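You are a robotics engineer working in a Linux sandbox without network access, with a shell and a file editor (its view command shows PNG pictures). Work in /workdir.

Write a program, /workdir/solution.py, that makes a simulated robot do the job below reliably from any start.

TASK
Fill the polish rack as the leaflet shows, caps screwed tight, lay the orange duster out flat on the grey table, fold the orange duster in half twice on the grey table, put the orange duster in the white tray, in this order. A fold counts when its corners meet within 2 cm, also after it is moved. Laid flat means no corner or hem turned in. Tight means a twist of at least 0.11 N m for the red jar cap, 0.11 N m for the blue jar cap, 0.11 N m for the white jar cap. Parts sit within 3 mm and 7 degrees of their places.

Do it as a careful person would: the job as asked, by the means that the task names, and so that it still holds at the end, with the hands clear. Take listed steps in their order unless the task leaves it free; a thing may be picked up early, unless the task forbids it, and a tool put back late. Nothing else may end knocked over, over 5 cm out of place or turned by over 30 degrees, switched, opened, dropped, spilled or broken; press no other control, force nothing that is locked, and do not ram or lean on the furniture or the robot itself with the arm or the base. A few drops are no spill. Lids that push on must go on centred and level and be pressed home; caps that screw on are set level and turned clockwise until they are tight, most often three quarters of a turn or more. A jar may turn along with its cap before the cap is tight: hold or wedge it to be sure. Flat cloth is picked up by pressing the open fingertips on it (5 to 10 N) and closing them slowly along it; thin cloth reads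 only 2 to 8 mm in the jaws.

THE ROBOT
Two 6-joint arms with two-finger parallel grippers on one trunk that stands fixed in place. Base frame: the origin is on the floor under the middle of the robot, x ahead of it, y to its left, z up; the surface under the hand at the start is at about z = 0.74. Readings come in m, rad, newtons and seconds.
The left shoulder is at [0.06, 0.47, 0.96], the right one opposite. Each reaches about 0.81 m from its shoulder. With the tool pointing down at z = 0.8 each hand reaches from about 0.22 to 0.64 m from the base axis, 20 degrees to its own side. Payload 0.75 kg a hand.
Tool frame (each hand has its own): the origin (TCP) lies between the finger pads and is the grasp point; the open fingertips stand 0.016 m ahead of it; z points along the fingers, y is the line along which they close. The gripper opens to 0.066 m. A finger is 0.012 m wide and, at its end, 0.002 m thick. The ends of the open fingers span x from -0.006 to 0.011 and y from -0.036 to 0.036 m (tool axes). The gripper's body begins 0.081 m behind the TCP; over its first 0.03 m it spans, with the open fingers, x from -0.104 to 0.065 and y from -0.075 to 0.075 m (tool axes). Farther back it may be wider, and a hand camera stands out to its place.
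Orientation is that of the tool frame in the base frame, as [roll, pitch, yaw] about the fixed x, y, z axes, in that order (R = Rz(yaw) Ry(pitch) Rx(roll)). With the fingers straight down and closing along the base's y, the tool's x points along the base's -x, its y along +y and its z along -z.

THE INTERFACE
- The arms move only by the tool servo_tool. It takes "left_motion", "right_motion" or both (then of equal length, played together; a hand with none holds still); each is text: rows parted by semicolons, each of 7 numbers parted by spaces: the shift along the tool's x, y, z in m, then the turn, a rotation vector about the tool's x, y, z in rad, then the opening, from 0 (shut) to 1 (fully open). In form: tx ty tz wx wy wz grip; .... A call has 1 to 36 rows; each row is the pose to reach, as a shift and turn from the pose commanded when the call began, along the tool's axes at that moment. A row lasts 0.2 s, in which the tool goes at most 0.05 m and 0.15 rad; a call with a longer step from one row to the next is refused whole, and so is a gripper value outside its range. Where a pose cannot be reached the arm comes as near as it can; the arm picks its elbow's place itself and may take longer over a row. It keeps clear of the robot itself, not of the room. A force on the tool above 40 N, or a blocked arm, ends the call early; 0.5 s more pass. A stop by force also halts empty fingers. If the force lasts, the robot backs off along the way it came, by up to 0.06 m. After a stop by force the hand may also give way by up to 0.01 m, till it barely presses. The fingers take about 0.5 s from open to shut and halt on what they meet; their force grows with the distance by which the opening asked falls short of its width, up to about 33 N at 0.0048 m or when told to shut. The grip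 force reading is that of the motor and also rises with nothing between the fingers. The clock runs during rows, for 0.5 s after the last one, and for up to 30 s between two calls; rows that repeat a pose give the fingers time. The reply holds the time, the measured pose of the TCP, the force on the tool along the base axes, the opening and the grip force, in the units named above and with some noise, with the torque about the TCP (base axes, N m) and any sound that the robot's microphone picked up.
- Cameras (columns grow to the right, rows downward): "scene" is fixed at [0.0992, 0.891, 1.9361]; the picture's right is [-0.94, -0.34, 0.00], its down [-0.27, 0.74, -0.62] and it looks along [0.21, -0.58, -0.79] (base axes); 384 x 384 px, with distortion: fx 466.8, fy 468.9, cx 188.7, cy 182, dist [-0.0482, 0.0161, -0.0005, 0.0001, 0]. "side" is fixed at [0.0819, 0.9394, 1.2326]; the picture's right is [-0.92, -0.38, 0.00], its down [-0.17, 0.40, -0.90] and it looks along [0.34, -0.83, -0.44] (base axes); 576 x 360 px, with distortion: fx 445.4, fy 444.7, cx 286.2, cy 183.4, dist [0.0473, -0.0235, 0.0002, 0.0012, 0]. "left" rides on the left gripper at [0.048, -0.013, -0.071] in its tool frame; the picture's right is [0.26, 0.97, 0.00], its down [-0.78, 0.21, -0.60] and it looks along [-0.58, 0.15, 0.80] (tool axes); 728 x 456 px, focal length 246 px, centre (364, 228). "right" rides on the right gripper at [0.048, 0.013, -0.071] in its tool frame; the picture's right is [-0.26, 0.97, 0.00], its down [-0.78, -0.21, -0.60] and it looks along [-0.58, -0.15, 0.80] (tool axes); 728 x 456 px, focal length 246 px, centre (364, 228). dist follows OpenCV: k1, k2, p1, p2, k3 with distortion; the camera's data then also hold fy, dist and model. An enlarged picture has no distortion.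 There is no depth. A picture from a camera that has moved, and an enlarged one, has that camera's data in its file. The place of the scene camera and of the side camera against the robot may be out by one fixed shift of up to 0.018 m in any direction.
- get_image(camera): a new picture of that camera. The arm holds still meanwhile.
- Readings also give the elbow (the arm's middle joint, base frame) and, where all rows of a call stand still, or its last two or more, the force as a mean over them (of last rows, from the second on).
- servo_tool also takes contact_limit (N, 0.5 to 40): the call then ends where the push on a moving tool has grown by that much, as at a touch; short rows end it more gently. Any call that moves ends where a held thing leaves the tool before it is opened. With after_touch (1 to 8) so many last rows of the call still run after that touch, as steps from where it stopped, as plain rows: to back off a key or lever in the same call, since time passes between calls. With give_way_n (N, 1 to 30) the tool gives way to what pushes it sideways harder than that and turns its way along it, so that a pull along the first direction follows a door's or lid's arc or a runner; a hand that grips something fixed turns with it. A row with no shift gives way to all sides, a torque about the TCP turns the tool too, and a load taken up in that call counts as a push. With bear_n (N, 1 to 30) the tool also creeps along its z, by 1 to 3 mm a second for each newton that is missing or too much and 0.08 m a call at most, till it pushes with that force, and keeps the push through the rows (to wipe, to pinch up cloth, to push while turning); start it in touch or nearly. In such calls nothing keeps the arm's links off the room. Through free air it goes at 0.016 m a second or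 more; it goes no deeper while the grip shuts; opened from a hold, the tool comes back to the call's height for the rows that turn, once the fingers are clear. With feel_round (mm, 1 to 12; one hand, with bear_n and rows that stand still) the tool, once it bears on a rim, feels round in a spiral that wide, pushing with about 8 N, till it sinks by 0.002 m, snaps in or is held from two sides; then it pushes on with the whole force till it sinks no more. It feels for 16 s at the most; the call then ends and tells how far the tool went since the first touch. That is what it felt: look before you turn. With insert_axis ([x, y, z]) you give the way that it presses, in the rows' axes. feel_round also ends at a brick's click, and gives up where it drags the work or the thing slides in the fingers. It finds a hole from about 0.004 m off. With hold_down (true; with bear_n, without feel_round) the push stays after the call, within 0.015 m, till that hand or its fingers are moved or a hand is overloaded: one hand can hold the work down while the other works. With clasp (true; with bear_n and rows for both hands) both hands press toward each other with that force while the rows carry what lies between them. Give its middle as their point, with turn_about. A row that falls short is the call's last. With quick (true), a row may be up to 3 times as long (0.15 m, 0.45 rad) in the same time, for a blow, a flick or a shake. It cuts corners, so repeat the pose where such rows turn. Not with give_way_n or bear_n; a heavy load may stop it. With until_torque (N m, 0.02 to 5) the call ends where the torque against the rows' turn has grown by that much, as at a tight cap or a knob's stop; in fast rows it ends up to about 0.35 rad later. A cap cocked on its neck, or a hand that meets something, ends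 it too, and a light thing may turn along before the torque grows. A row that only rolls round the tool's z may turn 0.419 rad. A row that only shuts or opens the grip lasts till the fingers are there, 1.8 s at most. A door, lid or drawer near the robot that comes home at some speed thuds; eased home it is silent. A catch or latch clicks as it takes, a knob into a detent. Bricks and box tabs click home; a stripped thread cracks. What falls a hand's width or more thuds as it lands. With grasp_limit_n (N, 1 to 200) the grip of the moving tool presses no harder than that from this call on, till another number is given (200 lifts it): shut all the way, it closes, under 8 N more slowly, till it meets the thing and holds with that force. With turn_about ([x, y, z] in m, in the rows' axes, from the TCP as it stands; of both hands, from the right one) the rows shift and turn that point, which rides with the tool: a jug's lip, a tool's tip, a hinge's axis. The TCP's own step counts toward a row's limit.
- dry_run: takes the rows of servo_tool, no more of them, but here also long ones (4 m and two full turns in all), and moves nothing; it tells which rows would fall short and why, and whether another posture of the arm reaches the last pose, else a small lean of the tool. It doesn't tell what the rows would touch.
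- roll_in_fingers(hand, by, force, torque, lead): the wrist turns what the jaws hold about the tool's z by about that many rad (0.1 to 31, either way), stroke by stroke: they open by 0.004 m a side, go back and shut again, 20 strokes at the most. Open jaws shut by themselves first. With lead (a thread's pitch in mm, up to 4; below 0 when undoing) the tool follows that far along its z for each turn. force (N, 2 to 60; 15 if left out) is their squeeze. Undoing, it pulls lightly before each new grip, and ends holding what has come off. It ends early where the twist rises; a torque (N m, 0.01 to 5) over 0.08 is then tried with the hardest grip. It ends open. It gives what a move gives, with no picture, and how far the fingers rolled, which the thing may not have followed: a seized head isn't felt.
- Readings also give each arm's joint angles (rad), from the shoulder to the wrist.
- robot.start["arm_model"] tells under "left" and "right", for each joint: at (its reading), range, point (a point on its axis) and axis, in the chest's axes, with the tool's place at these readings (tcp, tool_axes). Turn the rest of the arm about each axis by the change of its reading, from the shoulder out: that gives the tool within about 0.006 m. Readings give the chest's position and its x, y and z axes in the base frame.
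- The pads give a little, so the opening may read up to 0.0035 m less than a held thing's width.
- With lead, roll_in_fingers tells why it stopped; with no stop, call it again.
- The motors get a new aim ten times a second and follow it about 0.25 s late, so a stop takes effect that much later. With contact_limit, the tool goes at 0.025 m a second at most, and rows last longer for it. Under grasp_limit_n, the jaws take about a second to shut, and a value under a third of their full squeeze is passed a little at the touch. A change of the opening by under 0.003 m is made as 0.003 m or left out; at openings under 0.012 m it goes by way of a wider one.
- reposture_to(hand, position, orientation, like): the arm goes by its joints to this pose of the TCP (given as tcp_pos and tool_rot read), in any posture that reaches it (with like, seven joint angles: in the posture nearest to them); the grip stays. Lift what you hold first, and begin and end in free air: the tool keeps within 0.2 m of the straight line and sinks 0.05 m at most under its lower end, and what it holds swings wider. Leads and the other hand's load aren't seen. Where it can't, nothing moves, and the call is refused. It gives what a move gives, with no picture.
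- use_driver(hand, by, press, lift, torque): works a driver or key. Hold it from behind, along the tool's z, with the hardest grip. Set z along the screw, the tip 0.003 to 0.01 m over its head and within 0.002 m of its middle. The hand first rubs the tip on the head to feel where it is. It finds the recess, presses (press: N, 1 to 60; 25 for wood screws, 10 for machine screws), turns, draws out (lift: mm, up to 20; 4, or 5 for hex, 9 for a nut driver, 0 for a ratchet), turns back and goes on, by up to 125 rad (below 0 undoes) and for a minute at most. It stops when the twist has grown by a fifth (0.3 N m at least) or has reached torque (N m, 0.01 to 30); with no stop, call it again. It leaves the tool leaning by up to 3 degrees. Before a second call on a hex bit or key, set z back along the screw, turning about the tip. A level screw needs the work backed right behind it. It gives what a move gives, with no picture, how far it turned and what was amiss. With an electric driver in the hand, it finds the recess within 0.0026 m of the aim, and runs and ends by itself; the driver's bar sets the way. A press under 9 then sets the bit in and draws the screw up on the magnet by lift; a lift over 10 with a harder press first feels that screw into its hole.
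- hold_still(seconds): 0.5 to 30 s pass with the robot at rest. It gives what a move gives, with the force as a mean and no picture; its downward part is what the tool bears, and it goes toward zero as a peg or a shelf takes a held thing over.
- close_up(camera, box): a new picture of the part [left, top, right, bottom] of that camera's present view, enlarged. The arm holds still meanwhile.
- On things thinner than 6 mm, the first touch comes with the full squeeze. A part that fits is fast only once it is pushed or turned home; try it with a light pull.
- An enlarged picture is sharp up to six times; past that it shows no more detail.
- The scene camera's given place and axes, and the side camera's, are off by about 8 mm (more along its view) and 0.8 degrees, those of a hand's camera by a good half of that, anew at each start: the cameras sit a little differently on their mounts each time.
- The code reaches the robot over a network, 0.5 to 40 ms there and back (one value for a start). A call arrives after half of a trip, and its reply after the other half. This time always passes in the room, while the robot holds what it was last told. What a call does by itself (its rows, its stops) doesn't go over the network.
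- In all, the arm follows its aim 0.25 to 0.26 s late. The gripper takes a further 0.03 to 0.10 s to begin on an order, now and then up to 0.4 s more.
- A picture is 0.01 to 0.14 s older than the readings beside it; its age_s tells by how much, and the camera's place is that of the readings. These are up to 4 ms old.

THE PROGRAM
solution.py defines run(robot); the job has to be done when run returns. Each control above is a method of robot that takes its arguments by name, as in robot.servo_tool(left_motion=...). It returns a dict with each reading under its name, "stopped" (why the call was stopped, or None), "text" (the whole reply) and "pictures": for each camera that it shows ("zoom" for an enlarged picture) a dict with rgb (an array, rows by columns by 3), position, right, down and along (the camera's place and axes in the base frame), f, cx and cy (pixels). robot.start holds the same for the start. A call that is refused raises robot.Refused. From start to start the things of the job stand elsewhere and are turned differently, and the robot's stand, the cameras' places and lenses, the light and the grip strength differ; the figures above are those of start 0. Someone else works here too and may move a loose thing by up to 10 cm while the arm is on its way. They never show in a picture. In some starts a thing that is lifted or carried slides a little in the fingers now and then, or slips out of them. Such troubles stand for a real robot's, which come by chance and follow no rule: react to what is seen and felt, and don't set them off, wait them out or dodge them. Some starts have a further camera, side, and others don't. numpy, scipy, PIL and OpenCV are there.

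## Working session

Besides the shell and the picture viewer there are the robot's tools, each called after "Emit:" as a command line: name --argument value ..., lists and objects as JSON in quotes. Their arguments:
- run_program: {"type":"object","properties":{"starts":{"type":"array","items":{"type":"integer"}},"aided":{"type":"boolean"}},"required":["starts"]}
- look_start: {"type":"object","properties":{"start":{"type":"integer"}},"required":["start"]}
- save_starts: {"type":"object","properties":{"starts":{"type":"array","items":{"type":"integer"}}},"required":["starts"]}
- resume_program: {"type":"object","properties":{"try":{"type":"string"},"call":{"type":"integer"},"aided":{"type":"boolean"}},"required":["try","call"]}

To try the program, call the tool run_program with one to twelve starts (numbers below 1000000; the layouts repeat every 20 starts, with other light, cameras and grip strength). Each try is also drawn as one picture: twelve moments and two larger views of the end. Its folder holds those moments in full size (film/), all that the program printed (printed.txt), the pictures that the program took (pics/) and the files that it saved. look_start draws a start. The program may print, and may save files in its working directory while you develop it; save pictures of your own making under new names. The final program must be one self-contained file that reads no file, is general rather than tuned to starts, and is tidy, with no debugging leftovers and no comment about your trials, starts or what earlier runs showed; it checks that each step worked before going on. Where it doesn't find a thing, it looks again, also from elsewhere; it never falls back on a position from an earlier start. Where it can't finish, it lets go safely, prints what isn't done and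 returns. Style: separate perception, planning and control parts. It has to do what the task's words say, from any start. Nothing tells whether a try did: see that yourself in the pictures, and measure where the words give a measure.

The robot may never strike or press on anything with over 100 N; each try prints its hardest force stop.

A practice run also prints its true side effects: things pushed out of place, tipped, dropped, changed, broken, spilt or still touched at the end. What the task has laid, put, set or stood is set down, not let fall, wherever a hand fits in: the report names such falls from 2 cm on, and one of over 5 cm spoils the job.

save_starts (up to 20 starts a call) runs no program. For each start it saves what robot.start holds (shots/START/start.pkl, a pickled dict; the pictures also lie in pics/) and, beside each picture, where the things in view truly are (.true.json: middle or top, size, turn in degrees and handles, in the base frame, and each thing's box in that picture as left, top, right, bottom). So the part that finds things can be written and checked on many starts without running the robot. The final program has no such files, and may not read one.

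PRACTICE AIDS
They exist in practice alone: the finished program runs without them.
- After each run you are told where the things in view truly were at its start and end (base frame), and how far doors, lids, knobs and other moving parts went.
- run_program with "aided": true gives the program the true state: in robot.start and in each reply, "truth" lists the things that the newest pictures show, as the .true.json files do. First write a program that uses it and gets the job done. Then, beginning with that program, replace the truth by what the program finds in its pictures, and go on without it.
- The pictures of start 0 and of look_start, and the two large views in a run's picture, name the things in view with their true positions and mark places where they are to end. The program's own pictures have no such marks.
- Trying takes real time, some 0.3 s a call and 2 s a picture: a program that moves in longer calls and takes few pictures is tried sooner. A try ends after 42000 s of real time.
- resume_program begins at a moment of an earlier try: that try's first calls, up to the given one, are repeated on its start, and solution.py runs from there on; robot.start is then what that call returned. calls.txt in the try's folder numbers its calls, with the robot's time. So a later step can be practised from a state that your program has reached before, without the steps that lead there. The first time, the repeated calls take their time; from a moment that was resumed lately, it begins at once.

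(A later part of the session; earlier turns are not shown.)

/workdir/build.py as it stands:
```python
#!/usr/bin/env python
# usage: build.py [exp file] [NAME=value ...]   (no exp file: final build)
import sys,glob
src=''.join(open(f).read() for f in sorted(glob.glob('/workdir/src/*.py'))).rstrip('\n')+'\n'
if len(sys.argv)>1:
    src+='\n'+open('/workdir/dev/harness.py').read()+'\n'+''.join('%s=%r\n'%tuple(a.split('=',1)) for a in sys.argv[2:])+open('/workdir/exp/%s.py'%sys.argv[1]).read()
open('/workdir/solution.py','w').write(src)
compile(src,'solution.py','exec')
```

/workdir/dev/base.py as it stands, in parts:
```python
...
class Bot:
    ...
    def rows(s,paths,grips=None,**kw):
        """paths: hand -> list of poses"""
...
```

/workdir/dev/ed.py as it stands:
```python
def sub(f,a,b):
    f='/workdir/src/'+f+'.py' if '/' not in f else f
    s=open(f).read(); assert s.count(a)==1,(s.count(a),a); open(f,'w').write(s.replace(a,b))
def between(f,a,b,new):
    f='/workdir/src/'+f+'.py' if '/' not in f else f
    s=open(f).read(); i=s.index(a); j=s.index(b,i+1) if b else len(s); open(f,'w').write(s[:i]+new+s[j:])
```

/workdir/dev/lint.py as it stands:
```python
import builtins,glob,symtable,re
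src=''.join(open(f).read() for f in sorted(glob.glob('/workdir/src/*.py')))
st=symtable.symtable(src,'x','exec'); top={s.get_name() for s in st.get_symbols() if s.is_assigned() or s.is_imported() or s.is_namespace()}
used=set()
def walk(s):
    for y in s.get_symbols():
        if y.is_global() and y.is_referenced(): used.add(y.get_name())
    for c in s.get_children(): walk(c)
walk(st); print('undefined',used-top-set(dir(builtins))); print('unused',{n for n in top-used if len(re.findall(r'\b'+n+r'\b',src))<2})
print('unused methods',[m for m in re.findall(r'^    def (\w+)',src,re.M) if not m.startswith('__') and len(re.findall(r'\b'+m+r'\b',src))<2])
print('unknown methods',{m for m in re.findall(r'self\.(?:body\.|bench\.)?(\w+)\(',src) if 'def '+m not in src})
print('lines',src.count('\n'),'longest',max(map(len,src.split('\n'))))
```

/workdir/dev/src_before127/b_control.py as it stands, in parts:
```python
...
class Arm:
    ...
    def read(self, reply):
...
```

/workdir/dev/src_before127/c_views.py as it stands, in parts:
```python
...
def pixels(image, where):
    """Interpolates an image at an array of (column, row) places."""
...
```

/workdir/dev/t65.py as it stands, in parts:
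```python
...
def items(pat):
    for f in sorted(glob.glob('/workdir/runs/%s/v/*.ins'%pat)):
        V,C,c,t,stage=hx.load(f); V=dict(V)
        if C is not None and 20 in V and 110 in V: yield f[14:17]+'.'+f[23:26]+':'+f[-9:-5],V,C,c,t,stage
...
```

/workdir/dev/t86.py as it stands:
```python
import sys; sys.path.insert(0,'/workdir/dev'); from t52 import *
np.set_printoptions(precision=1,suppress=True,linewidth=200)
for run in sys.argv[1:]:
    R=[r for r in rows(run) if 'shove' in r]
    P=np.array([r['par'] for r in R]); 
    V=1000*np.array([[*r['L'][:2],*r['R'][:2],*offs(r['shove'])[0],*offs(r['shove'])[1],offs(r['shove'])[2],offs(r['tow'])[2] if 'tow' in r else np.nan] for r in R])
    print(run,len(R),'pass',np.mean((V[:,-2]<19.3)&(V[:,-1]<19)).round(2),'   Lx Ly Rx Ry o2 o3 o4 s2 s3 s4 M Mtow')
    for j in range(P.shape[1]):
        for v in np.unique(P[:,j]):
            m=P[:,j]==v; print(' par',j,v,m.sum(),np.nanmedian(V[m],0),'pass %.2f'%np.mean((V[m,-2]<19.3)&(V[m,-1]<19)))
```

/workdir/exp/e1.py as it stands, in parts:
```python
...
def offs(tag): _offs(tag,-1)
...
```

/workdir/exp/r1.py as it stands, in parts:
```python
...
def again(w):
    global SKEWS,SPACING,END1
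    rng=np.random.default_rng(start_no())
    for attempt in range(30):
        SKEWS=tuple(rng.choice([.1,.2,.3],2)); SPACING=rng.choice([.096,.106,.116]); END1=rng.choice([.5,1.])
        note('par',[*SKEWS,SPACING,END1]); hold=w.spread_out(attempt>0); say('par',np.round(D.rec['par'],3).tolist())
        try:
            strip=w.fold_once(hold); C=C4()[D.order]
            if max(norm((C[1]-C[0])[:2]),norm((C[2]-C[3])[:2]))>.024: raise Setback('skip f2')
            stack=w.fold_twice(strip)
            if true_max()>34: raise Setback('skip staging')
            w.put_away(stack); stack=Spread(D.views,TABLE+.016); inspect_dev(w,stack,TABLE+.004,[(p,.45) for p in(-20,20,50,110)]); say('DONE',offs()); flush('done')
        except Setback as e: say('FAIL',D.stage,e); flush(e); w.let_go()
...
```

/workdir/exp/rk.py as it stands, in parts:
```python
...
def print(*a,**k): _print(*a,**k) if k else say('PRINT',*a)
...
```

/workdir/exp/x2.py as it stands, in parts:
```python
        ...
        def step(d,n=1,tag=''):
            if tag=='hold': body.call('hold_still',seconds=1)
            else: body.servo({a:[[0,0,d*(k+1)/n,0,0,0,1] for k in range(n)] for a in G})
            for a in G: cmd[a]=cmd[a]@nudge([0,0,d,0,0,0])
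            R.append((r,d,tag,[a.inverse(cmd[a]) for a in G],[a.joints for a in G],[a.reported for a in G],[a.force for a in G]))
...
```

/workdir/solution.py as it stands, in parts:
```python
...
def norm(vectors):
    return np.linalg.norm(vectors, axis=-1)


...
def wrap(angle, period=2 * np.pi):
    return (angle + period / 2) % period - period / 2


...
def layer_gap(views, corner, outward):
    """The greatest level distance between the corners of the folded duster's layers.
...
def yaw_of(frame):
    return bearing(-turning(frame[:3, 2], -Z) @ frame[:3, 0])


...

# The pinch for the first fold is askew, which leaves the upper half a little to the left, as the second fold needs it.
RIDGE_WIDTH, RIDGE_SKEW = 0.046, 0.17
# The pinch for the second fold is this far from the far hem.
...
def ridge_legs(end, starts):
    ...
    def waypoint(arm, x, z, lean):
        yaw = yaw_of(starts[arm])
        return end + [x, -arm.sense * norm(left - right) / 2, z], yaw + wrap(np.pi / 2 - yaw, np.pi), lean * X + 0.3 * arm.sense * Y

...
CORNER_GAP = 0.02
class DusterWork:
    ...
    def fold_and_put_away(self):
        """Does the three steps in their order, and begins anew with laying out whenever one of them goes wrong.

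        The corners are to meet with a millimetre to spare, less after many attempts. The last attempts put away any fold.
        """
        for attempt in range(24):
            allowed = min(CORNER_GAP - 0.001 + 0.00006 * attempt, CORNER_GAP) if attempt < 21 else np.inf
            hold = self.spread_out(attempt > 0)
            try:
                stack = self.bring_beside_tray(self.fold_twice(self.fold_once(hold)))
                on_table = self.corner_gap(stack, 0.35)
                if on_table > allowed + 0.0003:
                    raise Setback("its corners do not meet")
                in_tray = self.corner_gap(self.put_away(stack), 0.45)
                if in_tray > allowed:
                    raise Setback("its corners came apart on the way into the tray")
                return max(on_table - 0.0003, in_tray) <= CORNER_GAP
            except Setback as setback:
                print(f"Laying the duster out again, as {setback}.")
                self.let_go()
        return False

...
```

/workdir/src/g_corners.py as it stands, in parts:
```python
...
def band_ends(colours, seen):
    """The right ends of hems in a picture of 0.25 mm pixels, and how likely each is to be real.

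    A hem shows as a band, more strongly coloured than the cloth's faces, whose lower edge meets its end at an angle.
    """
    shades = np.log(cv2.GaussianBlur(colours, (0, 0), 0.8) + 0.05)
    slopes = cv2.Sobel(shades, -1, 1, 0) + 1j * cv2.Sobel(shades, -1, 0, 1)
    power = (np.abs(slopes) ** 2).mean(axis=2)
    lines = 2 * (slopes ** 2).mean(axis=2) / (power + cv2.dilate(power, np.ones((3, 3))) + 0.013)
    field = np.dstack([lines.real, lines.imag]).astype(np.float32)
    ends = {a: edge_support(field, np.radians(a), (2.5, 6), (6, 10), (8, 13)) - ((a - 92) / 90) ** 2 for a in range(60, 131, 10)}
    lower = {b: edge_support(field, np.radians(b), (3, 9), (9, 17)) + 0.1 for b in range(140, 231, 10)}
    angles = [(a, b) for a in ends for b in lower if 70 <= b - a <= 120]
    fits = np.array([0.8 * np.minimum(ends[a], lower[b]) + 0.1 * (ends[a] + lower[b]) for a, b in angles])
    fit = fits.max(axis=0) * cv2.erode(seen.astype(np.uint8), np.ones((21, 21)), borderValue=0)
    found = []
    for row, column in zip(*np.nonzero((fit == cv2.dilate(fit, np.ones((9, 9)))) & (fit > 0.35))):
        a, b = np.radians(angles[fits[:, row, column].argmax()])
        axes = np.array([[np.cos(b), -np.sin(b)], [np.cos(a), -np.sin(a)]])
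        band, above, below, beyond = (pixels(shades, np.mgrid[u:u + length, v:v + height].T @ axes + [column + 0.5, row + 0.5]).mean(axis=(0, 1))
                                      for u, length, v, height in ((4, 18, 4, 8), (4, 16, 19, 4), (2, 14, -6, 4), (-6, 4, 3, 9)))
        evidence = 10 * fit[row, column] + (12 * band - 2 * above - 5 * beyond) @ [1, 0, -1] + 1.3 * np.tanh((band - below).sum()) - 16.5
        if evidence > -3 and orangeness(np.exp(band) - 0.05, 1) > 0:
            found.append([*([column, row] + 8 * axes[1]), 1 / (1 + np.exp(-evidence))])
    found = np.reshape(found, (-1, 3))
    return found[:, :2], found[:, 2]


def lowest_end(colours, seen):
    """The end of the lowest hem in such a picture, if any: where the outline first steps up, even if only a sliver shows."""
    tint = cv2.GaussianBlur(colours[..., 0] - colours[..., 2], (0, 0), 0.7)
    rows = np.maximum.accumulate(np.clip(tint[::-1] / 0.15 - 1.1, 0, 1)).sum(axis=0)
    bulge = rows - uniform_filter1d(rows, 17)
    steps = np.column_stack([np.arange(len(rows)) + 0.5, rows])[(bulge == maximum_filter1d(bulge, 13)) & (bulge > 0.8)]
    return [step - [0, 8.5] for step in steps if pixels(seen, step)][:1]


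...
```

```bash
cd /workdir && python3 - <<'EOF'
exec(open('dev/ed.py').read())
sub('g_corners','if pixels(seen, step)]','if pixels(seen, step[None]).all()]')
sub('g_corners','fit = fits.max(axis=0) * cv2.erode(seen.astype(np.uint8), np.ones((21, 21)), borderValue=0)','fit = fits.max(axis=0) * seen')
EOF
rm -f /tmp/ends.pkl; time python3 dev/t90.py '12*' '(true<18.5 and g>19.3) or g<true-1.5'; python3 dev/t86.py 126; sed -n 1,30p dev/t52.py
```

```text
126.633:1458 shove true 16.6 gate inf n3 out [12.  7.  3.] side [ 9. 15.  2.]
126.633:1486 tow true 17.5 gate 19.4 n3 out [ 3. -6. -4.] side [10. 16.  0.]
126.633:2161 tow true 29.4 gate 20.8 n4 out [-24. -15. -22.] side [17. 21. 14.]
126.635:1106 shove true 17.9 gate 15.8 n3 out [8. 6. 1.] side [12. 17.  1.]
126.636:1157 shove true 15.6 gate inf n3 out [10.  9.  2.] side [ 8. 13.  0.]
126.637:1859 shove true 17.0 gate inf n3 out [11.  5.  7.] side [10. 14. -3.]
126.639:1348 shove true 16.4 gate inf n3 out [9. 8. 5.] side [ 6. 14. -0.]
126.639:1884 shove true 14.8 gate inf n3 out [10.  6.  2.] side [ 8. 13. -1.]
126.639:1911 tow true 17.0 gate inf n3 out [ 2. -5. -5.] side [ 9. 12. -5.]
126.640:1236 tow true 18.4 gate 16.3 n3 out [ 3. -1. -7.] side [ 8. 15. -2.]
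126.640:1970 tow true 15.6 gate 13.7 n4 out [-1.  7. -1.] side [13. 14.  3.]
126.641:2251 shove true 18.0 gate 20.2 n3 out [10.  3. -8.] side [ 8. 15.  6.]
126.644:2112 shove true 18.1 gate inf n3 out [-3.  0. -9.] side [15. 18.  4.]
126.650:1237 shove true 17.3 gate inf n3 out [8. 4. 3.] side [ 3. 10. -7.]
shove 89 good 76 clearly good 60 accepted 58 false acc 0 clearly good rejected 8 of which inf 7
tow 77 good 53 clearly good 40 accepted 45 false acc 0 clearly good rejected 2 of which inf 1
14
126 116 pass 0.34    Lx Ly Rx Ry o2 o3 o4 s2 s3 s4 M Mtow
 par 0 46.0 70 [10.   8.8  8.1  7.   8.3 11.6 -3.1  8.9  5.8  2.7 18.6 18.9] pass 0.33
 par 0 52.0 46 [ 9.   9.9  8.3  7.9  9.2 12.6 -0.6  8.2  6.7  0.7 18.1 18.1] pass 0.37
 par 1 0.0 54 [ 9.1  8.5  8.6  7.   7.9 11.5 -2.3  8.5  5.8  0.5 18.6 18.4] pass 0.31
 par 1 0.25 62 [ 9.1 10.   8.1  7.7  9.8 12.6 -1.4  8.8  6.9  2.9 18.4 18.3] pass 0.37
 par 2 0.0 60 [ 8.8  6.8  7.1  5.6  7.  11.1 -3.9  8.2  5.2  1.5 18.2 19. ] pass 0.35
 par 2 0.25 56 [10.2 11.5 10.   8.5 11.3 13.4  1.1 10.1  7.1  2.6 19.4 18. ] pass 0.34
 par 3 0.0 66 [ 9.4  8.8  8.2  7.5  8.1 12.2 -1.2  8.3  6.5  2.5 19.1 18.8] pass 0.30
 par 3 3.0 50 [ 9.   9.1  8.1  6.6  9.1 11.6 -2.4  8.8  6.   1.5 18.1 18. ] pass 0.40
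"""table of cloth cycles from rec.txt"""
import sys,glob,json,numpy as np
def unit(v): return v/np.linalg.norm(v)
def I(x): return ' '.join('%3d'%round(1000*v) for v in np.ravel(x))
def offs(s):
    C=np.array(s['C']); d=C-C[0]; r=unit((C.mean(0)-s['centre'])*[1,1,0]); c=np.sqrt(.5); out=np.array([c*(r[0]-r[1]),c*(r[0]+r[1]),0]); side=np.array([out[1],-out[0],0])
    return (d@out)[1:],(d@side)[1:],np.linalg.norm((C[:,None]-C)[...,:2],axis=-1).max(),d[1:,2]
def rows(pat):
  for f in sorted(glob.glob('/workdir/runs/%s*/rec.txt'%pat)):
    for l in open(f):
        r=json.loads(l); r['start']=f[-11:-8]; r['dir']=f[:-8]
        if 'flat' in r:
            nl,fl,fr,nr=np.array(r['flat']['C']); u=unit(fr+fl-nr-nl); v=unit(fl+nl-fr-nr); r['shear']=.27*(u@v); r['near']=np.linalg.norm(nl-nr); r['yaw']=np.arctan2(-v[0],v[1])
        if 'f1' in r:
            F=np.array(r['f1']['C']); e=unit((F[0]+F[1]-F[2]-F[3])*[1,1,0]); a=np.cross(e,[0,0,1]); L=F[1]-F[0]; R=F[2]-F[3]; r['L']=np.array([L@a,L@e,L[2]]); r['R']=np.array([R@a,R@e,R[2]])
        yield r
if __name__=='__main__':
  for r in rows(sys.argv[1]):
    s='%s %4d %s sh%s n%s %s'%(r['start'],r['flat']['n'],' '.join('%g'%p for p in r['par']),I(r['shear']),I(r['near']),r.get('pinch_f1'))
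    if 'L' in r: s+=' L%s R%s'%(I(r['L']),I(r['R']))
    for k in('f2','tow'):
        if k in r: o=offs(r[k]); s+=' |%s /%s M%s'%(I(o[0]),I(o[1]),I(o[2]))
    print(s.replace('  ',' '),r['why'].replace('the ','')[:14])
real	1m27.634s
user	1m24.871s
sys	0m1.799s
```

```bash
cd /workdir && cat > dev/t91.py <<'EOF'
import sys; sys.path.insert(0,'/workdir/dev'); from t52 import *
np.set_printoptions(precision=1,suppress=True,linewidth=200)
R=[r for r in rows('126') if 'shove' in r]
P=np.array([r['par'] for r in R]); S=np.array([int(r['start']) for r in R])
V=1000*np.array([[*r['L'][:2],*r['R'][:2],offs(r['shove'])[2],offs(r['tow'])[2] if 'tow' in r else np.nan] for r in R]); ok=(V[:,-2]<19.3)&(V[:,-1]<19)
for sl in (0,.25):
  for tw in (0,.25):
    for sp in (0,3):
        m=(P[:,2]==sl)&(P[:,1]==tw)&(P[:,3]==sp); print(sl,tw,sp,m.sum(),'pass',ok[m].sum(),'table<19.3',(V[m,-2]<19.3).sum(),'Ly',np.sort(V[m,1]).round().astype(int))
for w in (46,52):
    m=(P[:,2]==0)&(P[:,0]==w); print(w,m.sum(),ok[m].sum(),np.nanmedian(V[m],0))
for s in np.unique(S): m=S==s; print(s,m.sum(),ok[m].sum(),np.nanmedian(V[m],0))
EOF
python3 dev/t91.py; grep -h -i "stop\|force" runs/126*/printed.txt | cut -c1-200 | head -20
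```

```text
0 0 0 19 pass 5 table<19.3 10 Ly [-3  2  3  4  4  5  5  6  7  8  8  8 10 13 16 17 21 23 32]
0 0 3 11 pass 4 table<19.3 10 Ly [ 0  1  3  4  4  7  8  9  9 10 14]
0 0.25 0 18 pass 8 table<19.3 15 Ly [ 1  1  2  3  4  5  5  5  5  5  6  6  7  9  9  9 11 24]
0 0.25 3 12 pass 4 table<19.3 6 Ly [ 3  4  5  6  7  8  9  9 12 15 17 31]
0.25 0 0 13 pass 4 table<19.3 6 Ly [ 2  5  5  7  8  9 10 10 11 11 11 25 33]
0.25 0 3 11 pass 4 table<19.3 5 Ly [ 6  7  8  9  9  9 10 11 21 21 32]
0.25 0.25 0 16 pass 3 table<19.3 4 Ly [ 5  6 12 12 14 15 15 22 23 24 24 27 30 30 30 41]
0.25 0.25 3 16 pass 8 table<19.3 11 Ly [ 4  8  9 10 10 10 11 12 12 12 13 14 16 16 22 29]
46 40 15 [ 9.   6.   7.   5.3 18.4 19.1]
52 20 6 [ 7.9  8.   8.1  6.8 18.1 18.7]
632 10 2 [ 8.9  9.8  6.   6.6 17.9 21.1]
633 11 3 [11.1 10.  10.   7.9 19.9 19.9]
634 9 2 [ 5.7  9.1 10.8  8.2 17.9 19.6]
635 8 4 [ 7.5  7.   7.   4.5 17.5 17.9]
636 10 3 [11.6 10.3 10.7  7.2 25.9 17.5]
637 10 5 [10.6  9.5 10.1  4.5 17.4 18. ]
638 8 3 [ 5.3  8.5  7.9  7.5 19.3 18.2]
639 12 2 [ 8.7 12.5  8.9  8.5 20.7 20.1]
640 7 3 [12.1  6.6  8.3  4.5 19.1 18.4]
641 10 3 [10.5  8.5  5.1  6.7 17.3 19.6]
644 11 5 [ 6.  11.  12.   9.  16.8 18. ]
650 10 5 [10.5  7.5  7.2  7.5 17.5 17.8]
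```

```bash
cd /workdir && python3 - <<'EOF'
exec(open('dev/ed.py').read())
sub('i_ways','''# The pinch for the first fold is askew, which leaves the upper half a little to the left, as the second fold needs it.
RIDGE_WIDTH, RIDGE_SKEW = 0.046, 0.17''','''# The jaws pinch and lay the first fold askew, which leaves the upper half a little to the left, as the second fold needs it.
RIDGE_WIDTH, RIDGE_SKEW, RIDGE_TWIST = 0.046, 0.17, 0.25''')
sub('i_ways','''        yaw = yaw_of(starts[arm])
        return end + [x, -arm.sense * norm(left - right) / 2, z], yaw + wrap(np.pi / 2 - yaw, np.pi), lean * X + 0.3 * arm.sense * Y''','''        yaw = yaw_of(starts[arm]) + wrap(np.pi / 2 - yaw_of(starts[arm]), np.pi) + RIDGE_TWIST
        return end + [x, -arm.sense * norm(left - right) / 2, z], yaw, lean * X + 0.3 * arm.sense * Y''')
sub('l_cloth_job','''        for attempt in range(24):
            allowed = min(CORNER_GAP - 0.001 + 0.00006 * attempt, CORNER_GAP) if attempt < 21 else np.inf''','''        for attempt in range(30):
            allowed = min(CORNER_GAP - 0.0012 + 0.00005 * attempt, CORNER_GAP) if attempt < 27 else np.inf''')
EOF
./build.py && python3 dev/lint.py; cat dev/dry2.py | head -40; wc solution.py
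cat > /tmp/e.py <<'EOF'
import sys; sys.path.insert(0,'/workdir/dev')
from t65 import *
import t65,copy
name,V,C,c,t,stage=next(items('126_start633')); o=t+np.cross(Z,t)
t65.hem_ends=t65._he
for mode in ('grey','black','orange','onegrey','far'):
    vs=[copy.copy(V[20]),copy.copy(V[110])]
    for k,v in enumerate(vs):
        if mode=='grey' or mode=='onegrey' and k: v.rgb=v.rgb*0+150
        if mode=='black': v.rgb=v.rgb*0
        if mode=='orange': v.rgb=v.rgb*0+np.float32([220,130,50])
    print(mode,t65.layer_gap(vs,c+(mode=='far')*.1*X,o))
EOF
python3 /tmp/e.py
```

```text
undefined set()
unused set()
unused methods []
unknown methods {'likeness'}
lines 2501 longest 156
"""offline dry run of a dev build's fold_and_put_away from a flat checkpoint"""
import sys,os,glob
d='/tmp/dry_start628'; os.makedirs(d,exist_ok=True); os.chdir(d)
G={'__name__':'sol'}; exec(compile(open('/workdir/solution.py').read(),'solution.py','exec'),G); globals().update({k:v for k,v in G.items() if k[:2]!='__' and k!='print'})
def play(s,routes,grip=None,**k):
    for a,r in routes.items():
        a.joints=r[-1]; a.reported=a.forward(r[-1])
        if grip is not None: a.grip=grip; a.opening=max(.005,grip*FULL_OPENING)
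def servo(s,rows,**k):
    for a,t in rows.items(): a.grip=t[-1][6]; a.opening=max(.005,a.grip*FULL_OPENING); a.reported=a.reported@nudge(np.array(t[-1])); a.joints=a.inverse(a.reported)
    return {'stopped':None}
Body.play=play; Body.servo=servo; Body.look=lambda *a,**k:None
class Stop(BaseException): pass
class Fake:
    is_flat=lambda s:True
    is_rectangle=lambda s,*a:False
    def corners(s): return s.outline
n=[0]
def spread_out(w,f):
    n[0]+=1
    if n[0]>int(sys.argv[1]): raise Stop()
    for _ in range(5):
        h=w.ridge_hold(sp)
        if h: return h
DusterWork.spread_out=spread_out; DusterWork.survey=lambda *a,**k:sp
for d in sorted(glob.glob('/workdir/runs/122*'))[::2]:
    w,D.n,D.truth,D.cams=hx.load(sorted(glob.glob(d+'/ck_flat*'))[0]); D.order=w.order; n[0]=0
    sp=Fake(); c=np.mean([tip_of(f) for f in w.sp.values()],0); sp.outline=c+.135*np.array([[1,1,0],[1,-1,0],[-1,1,0],[-1,-1,0]])
    try: w.fold_and_put_away()
    except Stop: pass
    w.carry(ridge_legs(w.crease_place(),w.pinch(w.sp,.046,.005,.012))[:1],.1); w.let_go(); say('tips',[I(tip_of(a.tool)) for a in w.arms])
print(open('out.txt').read())
  2501  16424 135256 solution.py
grey inf
black inf
orange inf
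onegrey inf
far inf
```

```bash
cd /workdir && cp solution.py dev/final_v127.py
sync
```

```text
(no output)
```

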